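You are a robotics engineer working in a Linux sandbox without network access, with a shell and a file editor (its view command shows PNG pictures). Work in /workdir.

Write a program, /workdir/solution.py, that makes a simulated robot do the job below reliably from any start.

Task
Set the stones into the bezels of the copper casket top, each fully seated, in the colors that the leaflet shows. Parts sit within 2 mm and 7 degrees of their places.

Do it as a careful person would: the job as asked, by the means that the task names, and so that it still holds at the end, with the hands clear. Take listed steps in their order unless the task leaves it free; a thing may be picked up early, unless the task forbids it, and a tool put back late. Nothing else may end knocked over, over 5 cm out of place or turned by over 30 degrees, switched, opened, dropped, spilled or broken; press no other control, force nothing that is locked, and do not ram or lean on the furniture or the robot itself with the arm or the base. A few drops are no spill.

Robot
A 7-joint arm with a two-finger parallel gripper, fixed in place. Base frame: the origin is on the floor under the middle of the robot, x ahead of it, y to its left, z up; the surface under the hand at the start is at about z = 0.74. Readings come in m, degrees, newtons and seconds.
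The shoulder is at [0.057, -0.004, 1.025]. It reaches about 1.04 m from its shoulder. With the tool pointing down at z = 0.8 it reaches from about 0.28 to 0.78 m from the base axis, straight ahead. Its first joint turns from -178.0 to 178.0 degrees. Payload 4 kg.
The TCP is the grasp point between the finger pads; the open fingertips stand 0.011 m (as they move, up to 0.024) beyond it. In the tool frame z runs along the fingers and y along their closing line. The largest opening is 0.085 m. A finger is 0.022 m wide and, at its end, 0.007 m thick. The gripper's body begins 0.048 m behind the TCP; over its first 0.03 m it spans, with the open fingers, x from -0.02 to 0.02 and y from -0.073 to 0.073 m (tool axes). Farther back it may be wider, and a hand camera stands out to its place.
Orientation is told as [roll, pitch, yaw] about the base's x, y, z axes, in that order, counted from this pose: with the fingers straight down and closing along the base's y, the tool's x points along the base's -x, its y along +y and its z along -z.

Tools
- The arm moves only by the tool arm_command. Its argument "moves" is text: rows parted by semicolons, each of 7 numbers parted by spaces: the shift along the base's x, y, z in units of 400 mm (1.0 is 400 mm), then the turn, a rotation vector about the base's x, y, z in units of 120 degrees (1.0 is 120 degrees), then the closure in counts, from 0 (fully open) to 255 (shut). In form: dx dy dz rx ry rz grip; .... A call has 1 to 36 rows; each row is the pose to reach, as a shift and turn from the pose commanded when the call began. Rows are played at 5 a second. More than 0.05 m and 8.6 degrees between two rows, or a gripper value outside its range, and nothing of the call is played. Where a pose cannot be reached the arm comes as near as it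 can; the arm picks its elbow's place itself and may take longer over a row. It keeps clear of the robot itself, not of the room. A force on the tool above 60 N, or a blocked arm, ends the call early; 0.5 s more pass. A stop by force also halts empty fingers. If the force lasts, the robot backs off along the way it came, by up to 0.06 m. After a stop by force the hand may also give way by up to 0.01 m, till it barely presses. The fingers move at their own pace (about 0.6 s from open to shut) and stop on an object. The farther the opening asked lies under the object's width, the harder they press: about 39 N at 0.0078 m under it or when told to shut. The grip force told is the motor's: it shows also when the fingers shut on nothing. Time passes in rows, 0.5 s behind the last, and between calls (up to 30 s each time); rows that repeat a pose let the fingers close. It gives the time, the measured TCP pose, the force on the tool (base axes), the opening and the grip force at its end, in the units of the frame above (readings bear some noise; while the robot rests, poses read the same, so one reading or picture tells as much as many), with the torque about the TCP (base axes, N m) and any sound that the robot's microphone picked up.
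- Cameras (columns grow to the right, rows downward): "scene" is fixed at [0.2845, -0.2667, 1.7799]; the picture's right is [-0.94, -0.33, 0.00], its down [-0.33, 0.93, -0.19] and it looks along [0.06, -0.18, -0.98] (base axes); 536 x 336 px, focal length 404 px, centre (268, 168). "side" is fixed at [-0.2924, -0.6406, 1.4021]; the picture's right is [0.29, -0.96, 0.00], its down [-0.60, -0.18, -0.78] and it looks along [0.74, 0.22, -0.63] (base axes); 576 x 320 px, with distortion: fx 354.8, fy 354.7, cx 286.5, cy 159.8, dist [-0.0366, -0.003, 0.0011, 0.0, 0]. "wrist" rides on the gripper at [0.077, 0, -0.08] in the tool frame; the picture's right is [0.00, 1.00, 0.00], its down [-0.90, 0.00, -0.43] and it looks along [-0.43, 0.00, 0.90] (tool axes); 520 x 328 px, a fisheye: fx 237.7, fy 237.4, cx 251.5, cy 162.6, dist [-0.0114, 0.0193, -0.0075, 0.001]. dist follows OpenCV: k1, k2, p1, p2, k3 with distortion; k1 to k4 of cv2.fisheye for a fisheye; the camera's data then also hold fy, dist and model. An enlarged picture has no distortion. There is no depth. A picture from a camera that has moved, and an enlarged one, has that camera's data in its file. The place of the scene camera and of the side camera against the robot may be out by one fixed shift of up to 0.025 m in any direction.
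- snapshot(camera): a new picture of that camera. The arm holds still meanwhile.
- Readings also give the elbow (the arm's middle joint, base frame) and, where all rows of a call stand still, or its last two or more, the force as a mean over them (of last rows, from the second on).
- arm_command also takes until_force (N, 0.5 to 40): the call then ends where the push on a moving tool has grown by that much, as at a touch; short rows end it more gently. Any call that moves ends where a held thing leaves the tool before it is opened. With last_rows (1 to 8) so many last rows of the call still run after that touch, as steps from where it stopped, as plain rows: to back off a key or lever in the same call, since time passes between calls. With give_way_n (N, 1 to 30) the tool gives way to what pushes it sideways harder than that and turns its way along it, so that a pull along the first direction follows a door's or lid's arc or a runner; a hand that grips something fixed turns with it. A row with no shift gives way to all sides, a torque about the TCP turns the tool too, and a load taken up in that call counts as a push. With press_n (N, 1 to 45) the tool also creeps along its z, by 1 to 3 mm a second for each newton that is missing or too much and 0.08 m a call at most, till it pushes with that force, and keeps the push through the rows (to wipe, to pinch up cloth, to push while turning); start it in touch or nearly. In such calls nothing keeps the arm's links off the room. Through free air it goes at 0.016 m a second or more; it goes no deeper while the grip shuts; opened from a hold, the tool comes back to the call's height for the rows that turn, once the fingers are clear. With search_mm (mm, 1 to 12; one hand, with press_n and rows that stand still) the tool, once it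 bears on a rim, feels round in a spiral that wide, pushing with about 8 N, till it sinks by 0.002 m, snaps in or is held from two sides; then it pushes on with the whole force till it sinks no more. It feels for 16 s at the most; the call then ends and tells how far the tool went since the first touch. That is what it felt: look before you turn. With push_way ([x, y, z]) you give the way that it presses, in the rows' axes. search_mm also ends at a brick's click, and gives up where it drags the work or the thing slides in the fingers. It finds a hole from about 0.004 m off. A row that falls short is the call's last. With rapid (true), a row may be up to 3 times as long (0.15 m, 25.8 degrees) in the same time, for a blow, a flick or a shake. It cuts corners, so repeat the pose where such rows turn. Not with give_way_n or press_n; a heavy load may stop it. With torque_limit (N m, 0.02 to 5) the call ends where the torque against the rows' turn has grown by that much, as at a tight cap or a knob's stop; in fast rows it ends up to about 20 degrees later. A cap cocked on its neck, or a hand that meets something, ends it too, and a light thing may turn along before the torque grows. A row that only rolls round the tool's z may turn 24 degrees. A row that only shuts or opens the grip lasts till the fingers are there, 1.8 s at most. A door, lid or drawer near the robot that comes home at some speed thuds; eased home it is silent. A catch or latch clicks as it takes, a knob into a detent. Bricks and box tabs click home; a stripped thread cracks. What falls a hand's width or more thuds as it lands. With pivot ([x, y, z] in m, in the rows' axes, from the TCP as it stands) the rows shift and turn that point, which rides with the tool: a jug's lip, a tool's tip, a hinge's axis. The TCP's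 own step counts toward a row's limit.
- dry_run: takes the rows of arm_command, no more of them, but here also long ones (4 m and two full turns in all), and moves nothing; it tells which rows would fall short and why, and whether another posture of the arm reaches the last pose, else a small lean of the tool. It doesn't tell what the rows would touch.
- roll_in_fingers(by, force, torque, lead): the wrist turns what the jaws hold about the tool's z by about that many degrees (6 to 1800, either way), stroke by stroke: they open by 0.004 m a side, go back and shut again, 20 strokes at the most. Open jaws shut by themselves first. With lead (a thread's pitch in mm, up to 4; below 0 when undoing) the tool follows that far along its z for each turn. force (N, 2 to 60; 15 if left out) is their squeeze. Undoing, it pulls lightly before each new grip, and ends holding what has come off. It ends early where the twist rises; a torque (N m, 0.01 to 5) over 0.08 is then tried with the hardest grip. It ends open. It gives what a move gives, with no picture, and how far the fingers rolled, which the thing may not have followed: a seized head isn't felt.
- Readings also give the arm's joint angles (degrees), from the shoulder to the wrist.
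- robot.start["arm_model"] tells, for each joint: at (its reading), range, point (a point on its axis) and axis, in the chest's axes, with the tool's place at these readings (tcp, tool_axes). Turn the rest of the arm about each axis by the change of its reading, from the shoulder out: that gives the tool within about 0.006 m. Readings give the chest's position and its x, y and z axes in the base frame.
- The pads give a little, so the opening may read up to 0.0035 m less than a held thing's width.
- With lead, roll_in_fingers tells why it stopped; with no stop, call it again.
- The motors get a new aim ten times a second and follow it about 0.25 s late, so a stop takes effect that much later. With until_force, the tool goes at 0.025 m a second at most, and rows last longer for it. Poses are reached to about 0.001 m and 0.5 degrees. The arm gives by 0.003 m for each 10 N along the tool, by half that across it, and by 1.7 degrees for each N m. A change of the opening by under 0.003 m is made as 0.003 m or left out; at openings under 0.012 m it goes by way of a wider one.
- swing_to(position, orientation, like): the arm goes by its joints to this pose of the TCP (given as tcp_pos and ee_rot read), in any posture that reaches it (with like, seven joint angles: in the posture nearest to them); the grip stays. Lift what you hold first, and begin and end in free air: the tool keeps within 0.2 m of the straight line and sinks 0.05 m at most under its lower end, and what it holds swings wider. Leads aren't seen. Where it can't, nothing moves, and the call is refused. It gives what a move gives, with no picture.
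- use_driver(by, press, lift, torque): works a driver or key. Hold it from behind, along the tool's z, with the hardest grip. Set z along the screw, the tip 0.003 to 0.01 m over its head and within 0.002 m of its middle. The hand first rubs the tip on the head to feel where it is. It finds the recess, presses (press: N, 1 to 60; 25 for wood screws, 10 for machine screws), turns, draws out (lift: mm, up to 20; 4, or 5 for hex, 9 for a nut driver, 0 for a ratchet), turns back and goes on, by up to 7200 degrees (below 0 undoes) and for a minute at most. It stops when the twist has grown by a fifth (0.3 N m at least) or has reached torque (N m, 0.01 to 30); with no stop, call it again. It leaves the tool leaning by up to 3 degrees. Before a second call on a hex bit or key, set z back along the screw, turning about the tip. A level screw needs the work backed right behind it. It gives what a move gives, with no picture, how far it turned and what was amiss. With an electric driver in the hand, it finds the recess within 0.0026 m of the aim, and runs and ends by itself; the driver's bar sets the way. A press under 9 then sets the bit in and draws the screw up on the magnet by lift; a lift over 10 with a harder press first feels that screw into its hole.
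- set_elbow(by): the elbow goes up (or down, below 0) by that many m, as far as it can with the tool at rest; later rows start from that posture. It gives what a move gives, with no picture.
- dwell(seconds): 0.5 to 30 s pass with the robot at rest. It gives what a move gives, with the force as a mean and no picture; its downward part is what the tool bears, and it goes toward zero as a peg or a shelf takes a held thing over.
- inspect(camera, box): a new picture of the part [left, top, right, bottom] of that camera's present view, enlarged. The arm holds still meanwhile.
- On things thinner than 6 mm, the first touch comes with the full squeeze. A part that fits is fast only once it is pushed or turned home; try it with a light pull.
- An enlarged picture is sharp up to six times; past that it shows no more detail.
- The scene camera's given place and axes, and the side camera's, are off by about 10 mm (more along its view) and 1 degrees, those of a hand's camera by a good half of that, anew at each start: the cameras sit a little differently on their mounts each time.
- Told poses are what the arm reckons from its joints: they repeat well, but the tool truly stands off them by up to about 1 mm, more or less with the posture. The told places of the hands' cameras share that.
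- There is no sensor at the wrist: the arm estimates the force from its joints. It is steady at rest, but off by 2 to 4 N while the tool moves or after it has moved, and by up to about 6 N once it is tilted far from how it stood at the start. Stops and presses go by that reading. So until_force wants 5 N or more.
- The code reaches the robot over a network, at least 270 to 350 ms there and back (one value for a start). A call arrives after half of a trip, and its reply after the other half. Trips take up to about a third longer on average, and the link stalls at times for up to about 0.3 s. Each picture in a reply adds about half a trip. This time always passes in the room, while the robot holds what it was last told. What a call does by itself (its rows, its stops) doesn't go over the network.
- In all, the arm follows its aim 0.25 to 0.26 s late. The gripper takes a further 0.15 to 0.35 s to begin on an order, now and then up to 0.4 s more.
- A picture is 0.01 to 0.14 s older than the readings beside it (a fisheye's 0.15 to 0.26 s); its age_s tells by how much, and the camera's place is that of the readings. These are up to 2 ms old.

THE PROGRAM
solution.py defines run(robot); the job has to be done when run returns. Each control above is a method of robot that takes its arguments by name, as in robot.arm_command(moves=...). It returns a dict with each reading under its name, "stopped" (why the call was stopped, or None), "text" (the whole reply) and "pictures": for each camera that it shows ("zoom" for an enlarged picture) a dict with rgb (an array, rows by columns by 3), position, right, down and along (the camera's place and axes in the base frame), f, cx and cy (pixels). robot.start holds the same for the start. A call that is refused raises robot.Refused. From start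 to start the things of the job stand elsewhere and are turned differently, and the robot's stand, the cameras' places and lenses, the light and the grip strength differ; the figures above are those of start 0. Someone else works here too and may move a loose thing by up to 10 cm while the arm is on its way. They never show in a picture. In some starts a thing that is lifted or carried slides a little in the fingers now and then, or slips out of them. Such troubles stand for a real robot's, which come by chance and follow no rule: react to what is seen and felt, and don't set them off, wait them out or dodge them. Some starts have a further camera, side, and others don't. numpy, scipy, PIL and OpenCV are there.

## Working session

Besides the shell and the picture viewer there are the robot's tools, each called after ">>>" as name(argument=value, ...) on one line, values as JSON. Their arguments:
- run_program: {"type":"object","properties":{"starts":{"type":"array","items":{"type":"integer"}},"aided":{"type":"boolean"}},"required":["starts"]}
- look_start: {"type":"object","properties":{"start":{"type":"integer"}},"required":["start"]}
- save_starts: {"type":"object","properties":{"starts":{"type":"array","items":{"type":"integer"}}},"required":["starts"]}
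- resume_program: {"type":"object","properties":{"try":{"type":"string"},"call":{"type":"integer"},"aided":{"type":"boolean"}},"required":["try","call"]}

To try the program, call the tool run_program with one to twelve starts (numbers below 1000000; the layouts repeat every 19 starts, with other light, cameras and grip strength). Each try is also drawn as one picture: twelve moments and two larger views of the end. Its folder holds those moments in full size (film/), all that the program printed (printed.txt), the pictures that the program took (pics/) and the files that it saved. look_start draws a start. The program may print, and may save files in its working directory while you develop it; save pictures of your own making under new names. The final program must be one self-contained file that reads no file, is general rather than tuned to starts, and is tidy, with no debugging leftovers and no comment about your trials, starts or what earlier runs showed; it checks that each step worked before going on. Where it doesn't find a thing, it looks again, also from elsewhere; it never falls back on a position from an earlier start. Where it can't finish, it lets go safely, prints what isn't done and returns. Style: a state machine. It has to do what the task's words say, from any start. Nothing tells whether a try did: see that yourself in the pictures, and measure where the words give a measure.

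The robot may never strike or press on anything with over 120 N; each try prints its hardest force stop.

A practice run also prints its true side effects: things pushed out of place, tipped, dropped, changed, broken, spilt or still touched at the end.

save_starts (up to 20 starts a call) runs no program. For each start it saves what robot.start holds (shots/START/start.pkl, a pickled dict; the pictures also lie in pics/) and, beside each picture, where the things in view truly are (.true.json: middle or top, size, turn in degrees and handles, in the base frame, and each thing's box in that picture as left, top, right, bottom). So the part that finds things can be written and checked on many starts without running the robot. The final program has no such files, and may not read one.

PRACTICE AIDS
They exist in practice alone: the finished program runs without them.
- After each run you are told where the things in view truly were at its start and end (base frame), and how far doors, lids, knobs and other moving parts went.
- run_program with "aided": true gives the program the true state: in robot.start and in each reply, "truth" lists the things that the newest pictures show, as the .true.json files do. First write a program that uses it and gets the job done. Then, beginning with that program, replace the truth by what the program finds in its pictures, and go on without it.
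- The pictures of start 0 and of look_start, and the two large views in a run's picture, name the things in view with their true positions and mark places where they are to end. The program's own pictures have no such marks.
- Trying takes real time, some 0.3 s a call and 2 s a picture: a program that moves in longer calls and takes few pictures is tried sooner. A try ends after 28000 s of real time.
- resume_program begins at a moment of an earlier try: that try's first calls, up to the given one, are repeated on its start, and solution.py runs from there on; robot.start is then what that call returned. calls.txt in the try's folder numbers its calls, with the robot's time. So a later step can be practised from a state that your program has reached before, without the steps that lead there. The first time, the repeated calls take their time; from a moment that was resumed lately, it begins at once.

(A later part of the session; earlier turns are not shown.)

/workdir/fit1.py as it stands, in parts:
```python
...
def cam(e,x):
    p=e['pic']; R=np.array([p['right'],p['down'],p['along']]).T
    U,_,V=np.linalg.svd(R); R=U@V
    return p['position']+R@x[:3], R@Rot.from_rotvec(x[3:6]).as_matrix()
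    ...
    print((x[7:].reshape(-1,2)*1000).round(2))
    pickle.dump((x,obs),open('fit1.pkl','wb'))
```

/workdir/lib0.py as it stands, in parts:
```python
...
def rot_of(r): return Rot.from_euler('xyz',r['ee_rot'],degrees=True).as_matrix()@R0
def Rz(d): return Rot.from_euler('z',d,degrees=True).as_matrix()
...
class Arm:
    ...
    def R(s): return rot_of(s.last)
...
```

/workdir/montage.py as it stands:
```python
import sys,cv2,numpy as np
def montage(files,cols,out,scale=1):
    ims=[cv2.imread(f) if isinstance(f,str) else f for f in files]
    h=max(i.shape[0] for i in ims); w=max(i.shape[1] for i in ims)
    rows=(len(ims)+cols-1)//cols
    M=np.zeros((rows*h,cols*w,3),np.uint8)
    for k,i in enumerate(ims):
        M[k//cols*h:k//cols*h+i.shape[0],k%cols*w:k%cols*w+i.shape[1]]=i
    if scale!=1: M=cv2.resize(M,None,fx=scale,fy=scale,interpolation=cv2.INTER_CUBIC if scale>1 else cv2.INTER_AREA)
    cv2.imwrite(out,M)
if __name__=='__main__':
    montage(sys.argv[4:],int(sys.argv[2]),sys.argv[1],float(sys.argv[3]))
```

```bash
cd /workdir; cat > col2.py <<'E'
import pickle,numpy as np,cv2
from montage import montage
log=pickle.load(open('runs/004_start1/log.pkl','rb'))
def chroma(rgb):
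    L=np.log(cv2.GaussianBlur(rgb.astype('f4'),(0,0),0.8)+8); return L[...,0]-L[...,1],L[...,2]-L[...,1]
ims=[]
for i in [26,27,30,33,35,38,41,42,43,47,48,51]:
    rgb=log[i]['pic']['rgb'][150:450,110:410]; u,v=chroma(rgb)
    k=(i-25)//7
    s=[v-0.3*u,(v+u*.4),-(u*.8+v*.5),-v][k]
    lv=[[0,.1,.25],[0,.1,.25],[.3,.4,.5],[.5,.65,.8]][k]
    im=cv2.resize(rgb[...,::-1],None,fx=1.55,fy=1.55,interpolation=cv2.INTER_CUBIC); s=cv2.resize(s,None,fx=1.55,fy=1.55)
    im=np.clip(im*1.4,0,255).astype('u1')
    for l,c in zip(lv,[(0,0,255),(255,255,255),(255,255,0)]):
        cs,_=cv2.findContours((s>l).astype('u1'),cv2.RETR_LIST,cv2.CHAIN_APPROX_NONE); cv2.drawContours(im,cs,-1,c,1)
    ims.append(im)
montage(ims,4,'v/a.png')
E
python3 col2.py
```

```text
(no output)
```

View /workdir/v/a.png

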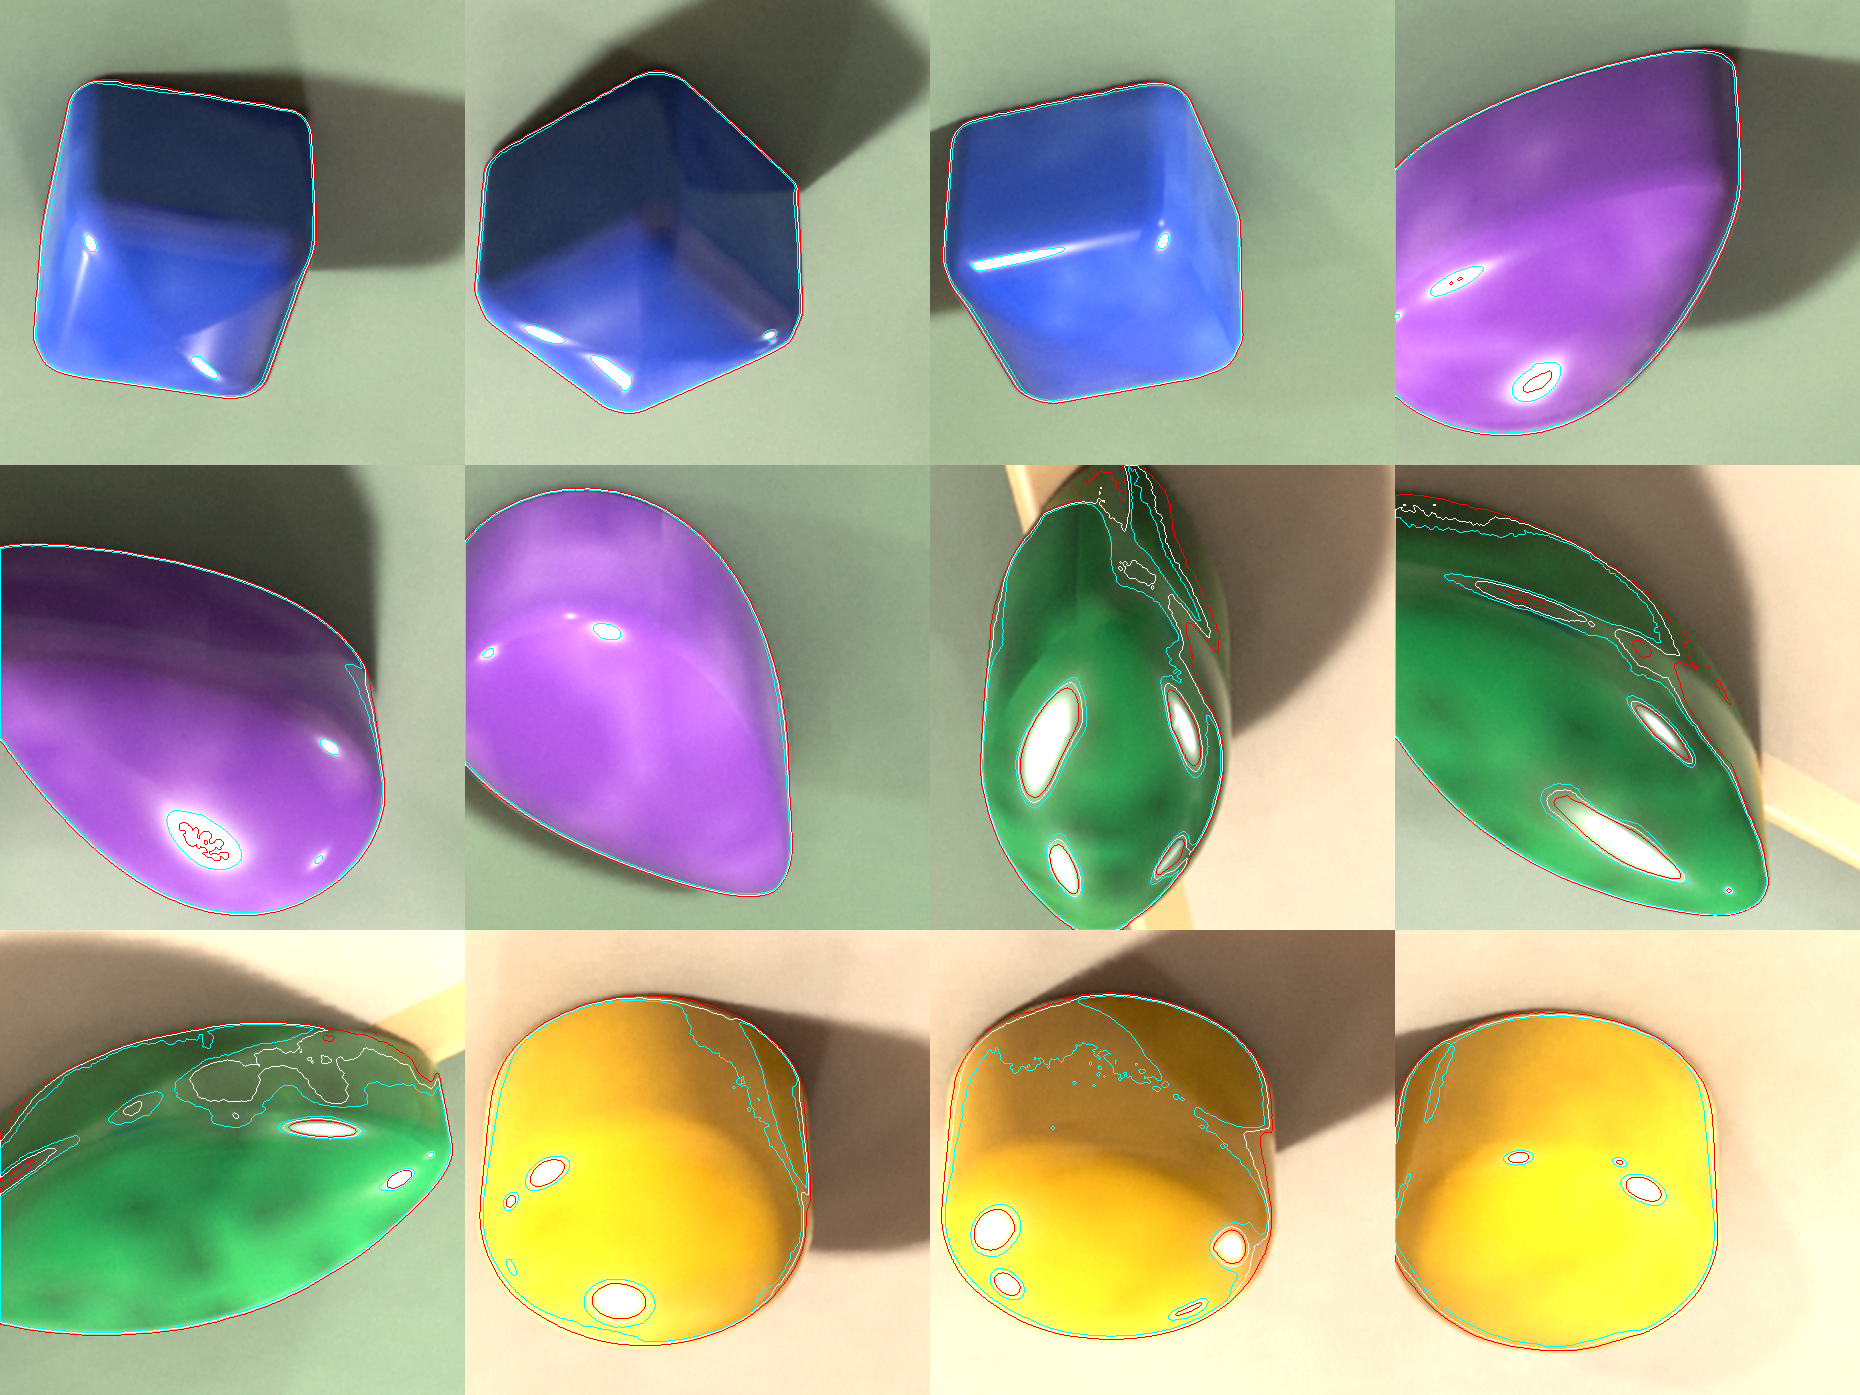

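```bash
cd /workdir; cat > fit3.py <<'E'
from fit1 import *
from scipy.interpolate import CubicSpline
np.set_printoptions(suppress=True,linewidth=200,precision=2)
x,obs=pickle.load(open('fit1.pkl','rb'))
def chroma(rgb):
    L=np.log(cv2.GaussianBlur(rgb.astype('f4'),(0,0),0.7)+8); return L[...,0]-L[...,1],L[...,2]-L[...,1]
def planes(e,k):
    p=e['pic']; u,v=chroma(p['rgb'])
    s=[v-0.3*u-.2,(v+u*.4)-.22,-(u*.8+v*.5)-.4,-v-.62][k]
    S=cv2.resize(s,None,fx=3,fy=3,interpolation=cv2.INTER_CUBIC)
    cs,_=cv2.findContours((S>0).astype('u1'),cv2.RETR_EXTERNAL,cv2.CHAIN_APPROX_NONE)
    c=(cv2.convexHull(max(cs,key=cv2.contourArea))[:,0]+.5)/3
    c=(c-[p['cx'],p['cy']])/p['f']; a=np.radians(np.arange(0,360,4)); D=np.c_[np.cos(a),np.sin(a)]
    h=(c@D.T).max(0); o,R=cam(e,x); n=np.c_[D,-h]; n=n/np.linalg.norm(n,axis=1)[:,None]@R.T
    return n,n@o,R
for k,(name,yaw,c) in enumerate([('square',-109,(.312,-.264,.748)),('tear',-128,(.343,-.193,.748)),('leaf',-144,(.423,-.315,.757)),('round',0,(.551,-.331,.757))]):
    P=[planes(e,k) for e in log[26+7*k-1:26+7*k+6]]
    N=np.vstack([p[0] for p in P]); d=(np.concatenate([p[1] for p in P])-N@c)*1000; vi=np.repeat(np.arange(7),90)
    span=[45,180,90,0][k]; kn=np.arange(0,span+1,7.5 if k!=1 else 10)
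    L,W=[(9,9),(17,10),(20,9),(12,12)][k]
    h0=np.hypot(L*np.cos(np.radians(kn)),W*np.sin(np.radians(kn)))
    def sup(n,hk,pr):
        rho=np.hypot(n[:,0],n[:,1]); ph=np.degrees(np.arctan2(n[:,1],n[:,0]))
        if span: ph=np.abs((ph+span)%(2*span)-span); h=np.interp(ph,kn,hk)
        else: h=hk[0]
        ch,zw,e,cx=pr; z=n[:,2]
        S=[(h-ch)*rho-8.5*z,h*rho+(ch-8.5)*z]
        for t in np.radians(np.arange(0,91,7.5)):
            s=np.cos(t)**e; S.append(s*h*rho+(1-s)*cx*n[:,0]+(zw+(17-zw)*np.sin(t)**e-8.5)*z)
        return np.max(S,0)
    def res(y):
        n=N@Rz(y[3]); off=y[8:22].reshape(7,2); sh=np.array([P[i][2][:,:2]@off[i] for i in range(7)])
        r=d-N@y[:3]-(N*sh[vi]).sum(1)-sup(n,y[22:],y[4:8])
        return np.r_[r,off.ravel()*.3,(y[7]*(k!=1))*10,(y[22]-y[-1])*10*(k==1),(y[3]-yaw)*.01]
    s=least_squares(res,np.r_[0,0,0,yaw,.8,12,1,0,np.zeros(14),h0],loss='cauchy',f_scale=.1)
    y=s.x; print(name,'t',y[:3],'yaw',y[3].round(1),'chamfer,zw,e,cx',y[4:8],'mad',np.median(abs(s.fun[:630])).round(3),'p90',np.percentile(abs(s.fun[:630]),90).round(2)); print('  h',y[22:]); print('  off',y[8:22])
    pickle.dump((kn,y[22:]),open(f'h_{name}.pkl','wb'))
E
python3 fit3.py
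```

```text
square t [-0.25 -0.72  0.34] yaw -109.1 chamfer,zw,e,cx [ 1.49 12.49  0.83  0.  ] mad 0.038 p90 0.12
  h [ 8.95  9.72 10.41 10.95 11.31 11.55 11.62]
  off [-0.21 -0.32 -0.46 -0.14 -0.13 -0.07 -0.26  0.43  0.17 -0.01  0.11 -0.1  -0.09 -0.42]
tear t [-0.72 -0.12  2.97] yaw -128.0 chamfer,zw,e,cx [ 0.98 12.02  0.93  1.25] mad 0.038 p90 0.12
  h [16.68 16.58 16.32 15.84 15.17 14.33 13.31 12.22 11.1  10.03  9.25  8.92  9.86 11.65 13.32 14.75 15.84 16.47 16.68]
  off [-0.06  0.02  0.13 -1.69  0.03 -1.8  -0.26 -1.24  0.11 -1.09 -0.17 -1.86 -0.11 -1.85]
leaf t [-0.38  0.23  2.58] yaw -143.8 chamfer,zw,e,cx [ 0.   10.76  1.1   0.  ] mad 0.071 p90 0.54
  h [19.62 19.49 19.03 18.27 17.29 16.01 14.56 12.95 11.42 10.2   9.29  8.78  8.68]
  off [-0.81  0.5  -0.57 -0.36 -0.09  0.19  0.24  0.44  0.43 -0.16  0.56 -1.18 -0.38 -1.25]
round t [0.98 0.25 3.69] yaw 0.0 chamfer,zw,e,cx [ 0.05 11.37  1.13 -0.  ] mad 0.043 p90 0.21
  h [11.65]
  off [-0.72  0.22 -0.63 -1.53 -0.55 -1.34  0.24 -0.14  1.01 -1.19  0.74 -2.   -0.2  -2.38]/workdir/fit3.py:29: RuntimeWarning: divide by zero encountered in scalar power
  s=np.cos(t)**e; S.append(s*h*rho+(1-s)*cx*n[:,0]+(zw+(17-zw)*np.sin(t)**e-8.5)*z)
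```

```bash
cd /workdir; sed -i 's/return np.r_\[r,off.ravel()\*.3,/return np.r_[r,off.ravel()*.5,np.repeat((y[2]-.4)*.2,60),/; s/np.arange(0,91,7.5)/np.r_[np.arange(0,90,7.5),89.9]/' fit3.py; python3 fit3.py; cat > fit4.py <<'E'
import pickle,numpy as np
np.set_printoptions(suppress=True,linewidth=200,precision=2)
from scipy.interpolate import CubicSpline
for name,span in [('tear',180),('leaf',90),('square',45)]:
    kn,h=pickle.load(open(f'h_{name}.pkl','rb')); a=np.radians(kn)
    cs=CubicSpline(a,h,bc_type='clamped'); dh=cs(a,1)
    print(name); print(h*np.cos(a)-dh*np.sin(a)); print(h*np.sin(a)+dh*np.cos(a))
E
python3 fit4.py
```

```text
square t [-0.32 -0.68  0.4 ] yaw -109.1 chamfer,zw,e,cx [ 1.34 12.49  0.88  0.  ] mad 0.038 p90 0.12
  h [ 8.95  9.72 10.41 10.95 11.31 11.55 11.62]
  off [-0.13 -0.3  -0.37 -0.06 -0.05 -0.03 -0.24  0.39  0.1  -0.02  0.02 -0.03 -0.14 -0.3 ]
tear t [-0.66 -0.09  0.41] yaw -128.1 chamfer,zw,e,cx [ 1.35 12.27  0.86  1.02] mad 0.041 p90 0.14
  h [16.88 16.78 16.51 16.04 15.34 14.5  13.46 12.36 11.23 10.13  9.35  9.03 10.   11.77 13.47 14.92 16.02 16.68 16.88]
  off [-0.19 -0.15  0.04 -0.09 -0.01 -0.05 -0.28 -0.07  0.14  0.04 -0.16 -0.18 -0.14 -0.34]
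leaf t [1.29 0.14 0.43] yaw -143.9 chamfer,zw,e,cx [ 1.55 11.92  0.78 -0.  ] mad 0.064 p90 0.59
  h [19.66 19.55 19.09 18.35 17.34 16.09 14.63 13.   11.43 10.23  9.31  8.8   8.69]
  off [-2.5   0.4  -2.2  -0.04 -1.16  1.2   0.45  1.95  1.99  0.53  2.04 -1.3  -0.11 -2.08]
round t [0.9  0.15 0.42] yaw 0.0 chamfer,zw,e,cx [ 1.11 12.04  0.9  -0.  ] mad 0.045 p90 0.24
  h [11.8]
  off [-0.71 -0.1  -0.56 -0.02 -0.59  0.3   0.07  0.9   0.84 -0.02  0.63 -0.18 -0.15 -0.73]
tear
[ 16.88  16.7   16.22  15.6   14.57  13.5   12.15  10.19   8.46   5.49   2.08  -4.53 -12.63 -15.57 -16.14 -16.64 -16.8  -16.84 -16.88]
[ 0.    1.87  3.72  5.06  6.5   7.6   8.52  9.44  9.91 10.13  9.86  7.96  4.26  2.3   1.72  1.02  0.7   0.53  0.  ]
leaf
[19.66 19.66 19.65 19.52 19.35 19.1  18.77 17.97 15.01 11.32  7.83  3.3   0.  ]
[0.   0.46 0.45 0.83 1.17 1.54 1.91 2.6  4.53 6.38 7.54 8.44 8.69]
square
[8.95 8.69 8.94 8.78 8.65 8.41 8.22]
[0.   8.48 6.86 7.42 7.64 8.01 8.22]/workdir/fit3.py:29: RuntimeWarning: divide by zero encountered in scalar power
  s=np.cos(t)**e; S.append(s*h*rho+(1-s)*cx*n[:,0]+(zw+(17-zw)*np.sin(t)**e-8.5)*z)
```

```bash
cd /workdir
cat > fit5.py <<'E'
from fit1 import *
from montage import montage
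np.set_printoptions(suppress=True,linewidth=200,precision=2)
x,obs=pickle.load(open('fit1.pkl','rb'))
ims=[]
for e in log[-6:]:
    p=e['pic']; o,R=cam(e,x); ot=e['R'].T@(o-e['p']); Rt=e['R'].T@R
    w=e['w']
    for sgn in (-1,1):
        gy=sgn*w/2+(np.arange(300)-149.5)/10000; gz=0.030-(np.arange(500)+.5)/10000
        Y,Z=np.meshgrid(gy,gz); W=np.dstack([np.full(Y.shape,.011),Y,Z]); q=(W-ot)@Rt
        im=cv2.remap(p['rgb'],(q[...,0]/q[...,2]*p['f']+p['cx']-.5).astype('f4'),(q[...,1]/q[...,2]*p['f']+p['cy']-.5).astype('f4'),cv2.INTER_CUBIC)
        g=im.astype(float).mean(2); col=g[:,150+sgn*35-10:150+sgn*35+10].mean(1); d=-np.diff(col)[:250]; k=d.argmax()+1
        row=g[k+8:k+14].mean(0); dd=np.abs(np.diff(row)); out=(dd[200:240].argmax()+200 if sgn>0 else dd[60:100].argmax()+60)+1
        print(w,sgn,'tip z %.2f'%(30-k/10),'outer y %.2f'%((out-150)/10))
        im=np.clip(im*2.,0,255).astype('u1'); im[::50,146:154]=255; ims.append(im[...,::-1])
print(ot,e['pc'])
montage(ims,6,'v/a.png',0.8)
E
python3 fit5.py
```

```text
0.085 -1 tip z 6.70 outer y -6.60
0.085 1 tip z 6.70 outer y 6.10
0.0519 -1 tip z 16.50 outer y -6.90
0.0519 1 tip z 16.30 outer y 6.20
0.0281 -1 tip z 19.50 outer y -6.90
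0.0281 1 tip z 19.40 outer y 6.20
0.0179 -1 tip z 19.90 outer y -7.00
0.0179 1 tip z 20.00 outer y 6.30
0.0086 -1 tip z 20.10 outer y -6.70
0.0086 1 tip z 20.00 outer y 6.00
0.0 -1 tip z 19.70 outer y -6.00
0.0 1 tip z 19.70 outer y 5.30
[ 0.08  0.   -0.07] [ 0.08 -0.   -0.08]
```

View /workdir/v/a.png

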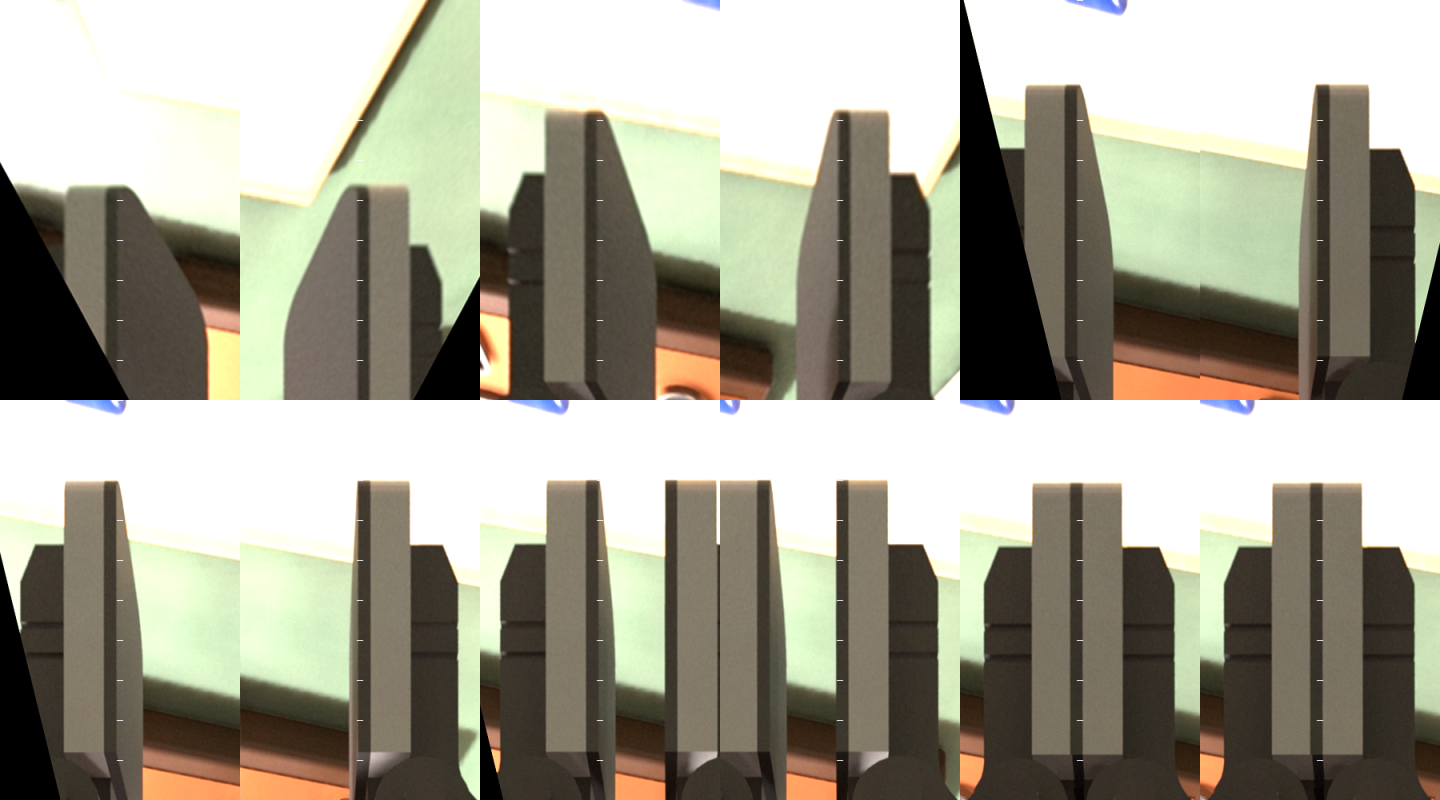

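```bash
cd /workdir
python3 - <<'E'
import pickle,numpy as np
from lib0 import *
np.set_printoptions(suppress=True,linewidth=200,precision=3)
for s in range(19):
    st=pickle.load(open(f'shots/{s}/start.pkl','rb')); w=st['pictures']['wrist']; R=rot_of(st)
    sc=st['pictures']['scene']
    print(s,R.T@(w['position']-st['tcp_pos']),R.T@w['along'],R.T@w['right'],w['f'],w['cx'],w['cy'],w['rgb'].shape[:2],w.get('model'),'|',sc['position'],sc['f'],sc['rgb'].shape[:2],sc.get('model'),len(st['pictures']))
E
```

```text
0 [ 0.076  0.    -0.08 ] [-0.43   0.001  0.903] [ 0.001  1.    -0.001] 237.7 251.5 162.6 (328, 520) fisheye | [ 0.284 -0.267  1.78 ] 404.1 (336, 536) None 3
1 [ 0.077 -0.    -0.08 ] [-0.429  0.     0.903] [ 0.  1. -0.] 237.7 251.5 162.6 (328, 520) fisheye | [ 0.196 -0.268  1.75 ] 446.0 (336, 536) None 3
2 [ 0.076  0.    -0.08 ] [-0.43  -0.002  0.903] [-0.002  1.     0.001] 237.7 251.5 162.6 (328, 520) fisheye | [ 0.24  -0.077  1.711] 390.2 (336, 536) None 3
3 [ 0.077 -0.    -0.08 ] [-0.431 -0.001  0.902] [-0.  1.  0.] 237.7 251.5 162.6 (328, 520) fisheye | [ 0.412 -0.5    1.778] 379.3 (336, 536) None 3
4 [ 0.077  0.    -0.08 ] [-0.43   0.001  0.903] [ 0.     1.    -0.001] 237.7 251.5 162.6 (328, 520) fisheye | [-0.402 -0.461  1.81 ] 461.6 (336, 536) None 3
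5 [ 0.078  0.    -0.08 ] [-0.43   0.001  0.903] [ 0.     1.    -0.001] 237.7 251.5 162.6 (328, 520) fisheye | [ 0.193 -0.212  1.788] 432.8 (336, 536) None 3
6 [ 0.077 -0.    -0.08 ] [-0.43   0.     0.903] [-0.001  1.    -0.001] 237.7 251.5 162.6 (328, 520) fisheye | [ 0.21  -0.239  1.76 ] 455.3 (336, 536) None 3
7 [ 0.077 -0.    -0.08 ] [-0.429  0.001  0.903] [ 0.001  1.    -0.   ] 237.7 251.5 162.6 (328, 520) fisheye | [ 0.354 -0.086  1.788] 356.9 (336, 536) None 3
8 [ 0.077  0.    -0.08 ] [-0.43  -0.002  0.903] [-0.001  1.     0.001] 237.7 251.5 162.6 (328, 520) fisheye | [ 0.245 -0.006  2.049] 461.6 (336, 536) None 3
9 [ 0.077 -0.    -0.08 ] [-0.432 -0.003  0.902] [-0.002  1.     0.002] 237.7 251.5 162.6 (328, 520) fisheye | [ 0.371 -0.885  1.387] 394.9 (336, 536) None 3
10 [ 0.076  0.    -0.08 ] [-0.43  -0.001  0.903] [0.    1.    0.001] 237.7 251.5 162.6 (328, 520) fisheye | [ 0.119 -0.174  1.752] 425.7 (336, 536) None 3
11 [ 0.077  0.001 -0.081] [-0.43   0.     0.903] [ 0.  1. -0.] 237.7 251.5 162.6 (328, 520) fisheye | [ 0.327 -0.155  1.807] 445.0 (336, 536) None 3
12 [ 0.077  0.    -0.08 ] [-0.43  -0.     0.903] [0.001 1.    0.001] 237.7 251.5 162.6 (328, 520) fisheye | [ 0.264 -0.149  1.781] 391.8 (336, 536) None 3
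13 [ 0.076 -0.    -0.08 ] [-0.43   0.001  0.903] [ 0.001  1.    -0.   ] 237.7 251.5 162.6 (328, 520) fisheye | [ 0.022 -0.487  1.758] 324.6 (336, 536) None 3
14 [ 0.076  0.    -0.08 ] [-0.431 -0.001  0.902] [0.001 1.    0.001] 237.7 251.5 162.6 (328, 520) fisheye | [ 0.374 -0.21   2.149] 461.6 (336, 536) None 3
15 [ 0.077  0.    -0.081] [-0.43   0.     0.903] [ 0.  1. -0.] 237.7 251.5 162.6 (328, 520) fisheye | [ 0.551 -0.538  1.734] 374.2 (336, 536) None 3
16 [ 0.077  0.    -0.08 ] [-0.43  -0.002  0.903] [-0.001  1.     0.001] 237.7 251.5 162.6 (328, 520) fisheye | [ 0.225 -0.155  1.784] 461.6 (336, 536) None 3
17 [ 0.077 -0.    -0.08 ] [-0.43  -0.001  0.903] [0.    1.    0.001] 237.7 251.5 162.6 (328, 520) fisheye | [ 0.462 -0.618  1.714] 357.3 (336, 536) None 3
18 [ 0.077  0.    -0.08 ] [-0.429 -0.     0.903] [0.001 1.    0.001] 237.7 251.5 162.6 (328, 520) fisheye | [0.108 0.457 1.401] 392.7 (336, 536) None 3
```

>>> save_starts(starts=[19,20,38,57,1001,5002,77777,123456])

```text
shots/19: start.pkl, pics/000_scene.true.json, pics/000_wrist.true.json, pics/000_side.true.json
shots/20: start.pkl, pics/000_scene.true.json, pics/000_wrist.true.json, pics/000_side.true.json
shots/38: start.pkl, pics/000_scene.true.json, pics/000_wrist.true.json, pics/000_side.true.json
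shots/57: start.pkl, pics/000_scene.true.json, pics/000_wrist.true.json, pics/000_side.true.json
shots/1001: start.pkl, pics/000_scene.true.json, pics/000_wrist.true.json, pics/000_side.true.json
shots/5002: start.pkl, pics/000_scene.true.json, pics/000_wrist.true.json, pics/000_side.true.json
shots/77777: start.pkl, pics/000_scene.true.json, pics/000_wrist.true.json, pics/000_side.true.json
shots/123456: start.pkl, pics/000_scene.true.json, pics/000_wrist.true.json, pics/000_side.true.json
```

```bash
cd /workdir; python3 - <<'E'
import pickle,numpy as np,json
from lib0 import *
np.set_printoptions(suppress=True,linewidth=200,precision=3)
for s in [0,19,38,57,1,20,1001,13,5002,5,77777,10,123456,13]:
    st=pickle.load(open(f'shots/{s}/start.pkl','rb')); w=st['pictures']['wrist']; R=rot_of(st)
    sc=st['pictures']['scene']; th=json.load(open(f'shots/{s}/pics/000_scene.true.json'))['things']
    print(s,s%19,st['tcp_pos'],w['f'],w['rgb'].shape[:2],w.get('model'),'|',sc['position'],sc['f'],sc.get('model'),len(st['pictures']),th[0]['centre'],th[0]['yaw'],th[1]['centre'],[t['tilt'] for t in th if t['tilt']])
E
python3 montage.py v/a.png 4 0.9 shots/{19,20,38,57,1001,5002,77777,123456}/pics/000_scene.png
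```

```text
0 0 [0.3627, -0.2707, 1.0037] 237.7 (328, 520) fisheye | [ 0.284 -0.267  1.78 ] 404.1 None 3 [0.391, -0.376, 0.753] -129.0 [0.61, -0.411, 0.748] [180, 30, 28]
19 0 [0.451, -0.2551, 1.0447] 237.7 (328, 520) fisheye | [ 0.476 -0.226  2.131] 426.4 None 3 [0.391, -0.376, 0.753] -129.0 [0.61, -0.411, 0.748] [180, 30, 28]
38 0 [0.1644, -0.4292, 0.9921] 237.7 (328, 520) fisheye | [ 0.319 -0.197  1.77 ] 393.4 None 3 [0.391, -0.376, 0.753] -129.0 [0.611, -0.411, 0.748] [180, 30, 28]
57 0 [0.3163, -0.3355, 1.0121] 237.7 (328, 520) fisheye | [ 0.28  -0.231  1.773] 392.3 None 3 [0.391, -0.376, 0.753] -129.0 [0.61, -0.411, 0.748] [180, 30, 28]
1 1 [-0.0694, -0.4546, 1.0123] 237.7 (328, 520) fisheye | [ 0.196 -0.268  1.75 ] 446.0 None 3 [0.314, -0.496, 0.753] -48.0 [0.551, -0.331, 0.757] []
20 1 [0.2734, -0.3698, 1.0752] 237.7 (328, 520) fisheye | [ 0.455 -0.596  1.727] 366.1 None 3 [0.314, -0.496, 0.753] -48.0 [0.551, -0.331, 0.757] []
1001 13 [0.0216, -0.3757, 1.0894] 237.7 (328, 520) fisheye | [ 0.068 -0.277  1.782] 461.6 None 3 [0.425, -0.422, 0.753] -137.0 [0.555, -0.285, 0.757] [90, 134, 180]
13 13 [0.4592, -0.0295, 1.0755] 237.7 (328, 520) fisheye | [ 0.022 -0.487  1.758] 324.6 None 3 [0.425, -0.422, 0.753] -137.0 [0.555, -0.285, 0.757] [90, 134, 180]
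5002 5 [0.2934, -0.3538, 1.0536] 237.7 (328, 520) fisheye | [ 0.207 -0.178  1.784] 408.2 None 3 [0.436, -0.422, 0.753] -135.0 [0.668, -0.24, 0.757] [30, 134, 134]
5 5 [0.2728, -0.3402, 1.0372] 237.7 (328, 520) fisheye | [ 0.193 -0.212  1.788] 432.8 None 3 [0.436, -0.422, 0.753] -135.0 [0.668, -0.24, 0.757] [30, 134, 134]
77777 10 [0.196, -0.4161, 1.0531] 237.7 (328, 520) fisheye | [0.351 0.014 2.091] 461.6 None 3 [0.397, -0.451, 0.753] 40.0 [0.556, -0.367, 0.757] [180]
10 10 [0.5543, -0.0653, 1.0093] 237.7 (328, 520) fisheye | [ 0.119 -0.174  1.752] 425.7 None 3 [0.397, -0.451, 0.753] 40.0 [0.556, -0.367, 0.757] [180]
123456 13 [0.4355, -0.1489, 1.0696] 237.7 (328, 520) fisheye | [ 0.157 -0.318  1.806] 319.2 None 3 [0.425, -0.422, 0.753] -137.0 [0.555, -0.285, 0.757] [90, 134, 180]
13 13 [0.4592, -0.0295, 1.0755] 237.7 (328, 520) fisheye | [ 0.022 -0.487  1.758] 324.6 None 3 [0.425, -0.422, 0.753] -137.0 [0.555, -0.285, 0.757] [90, 134, 180]
```

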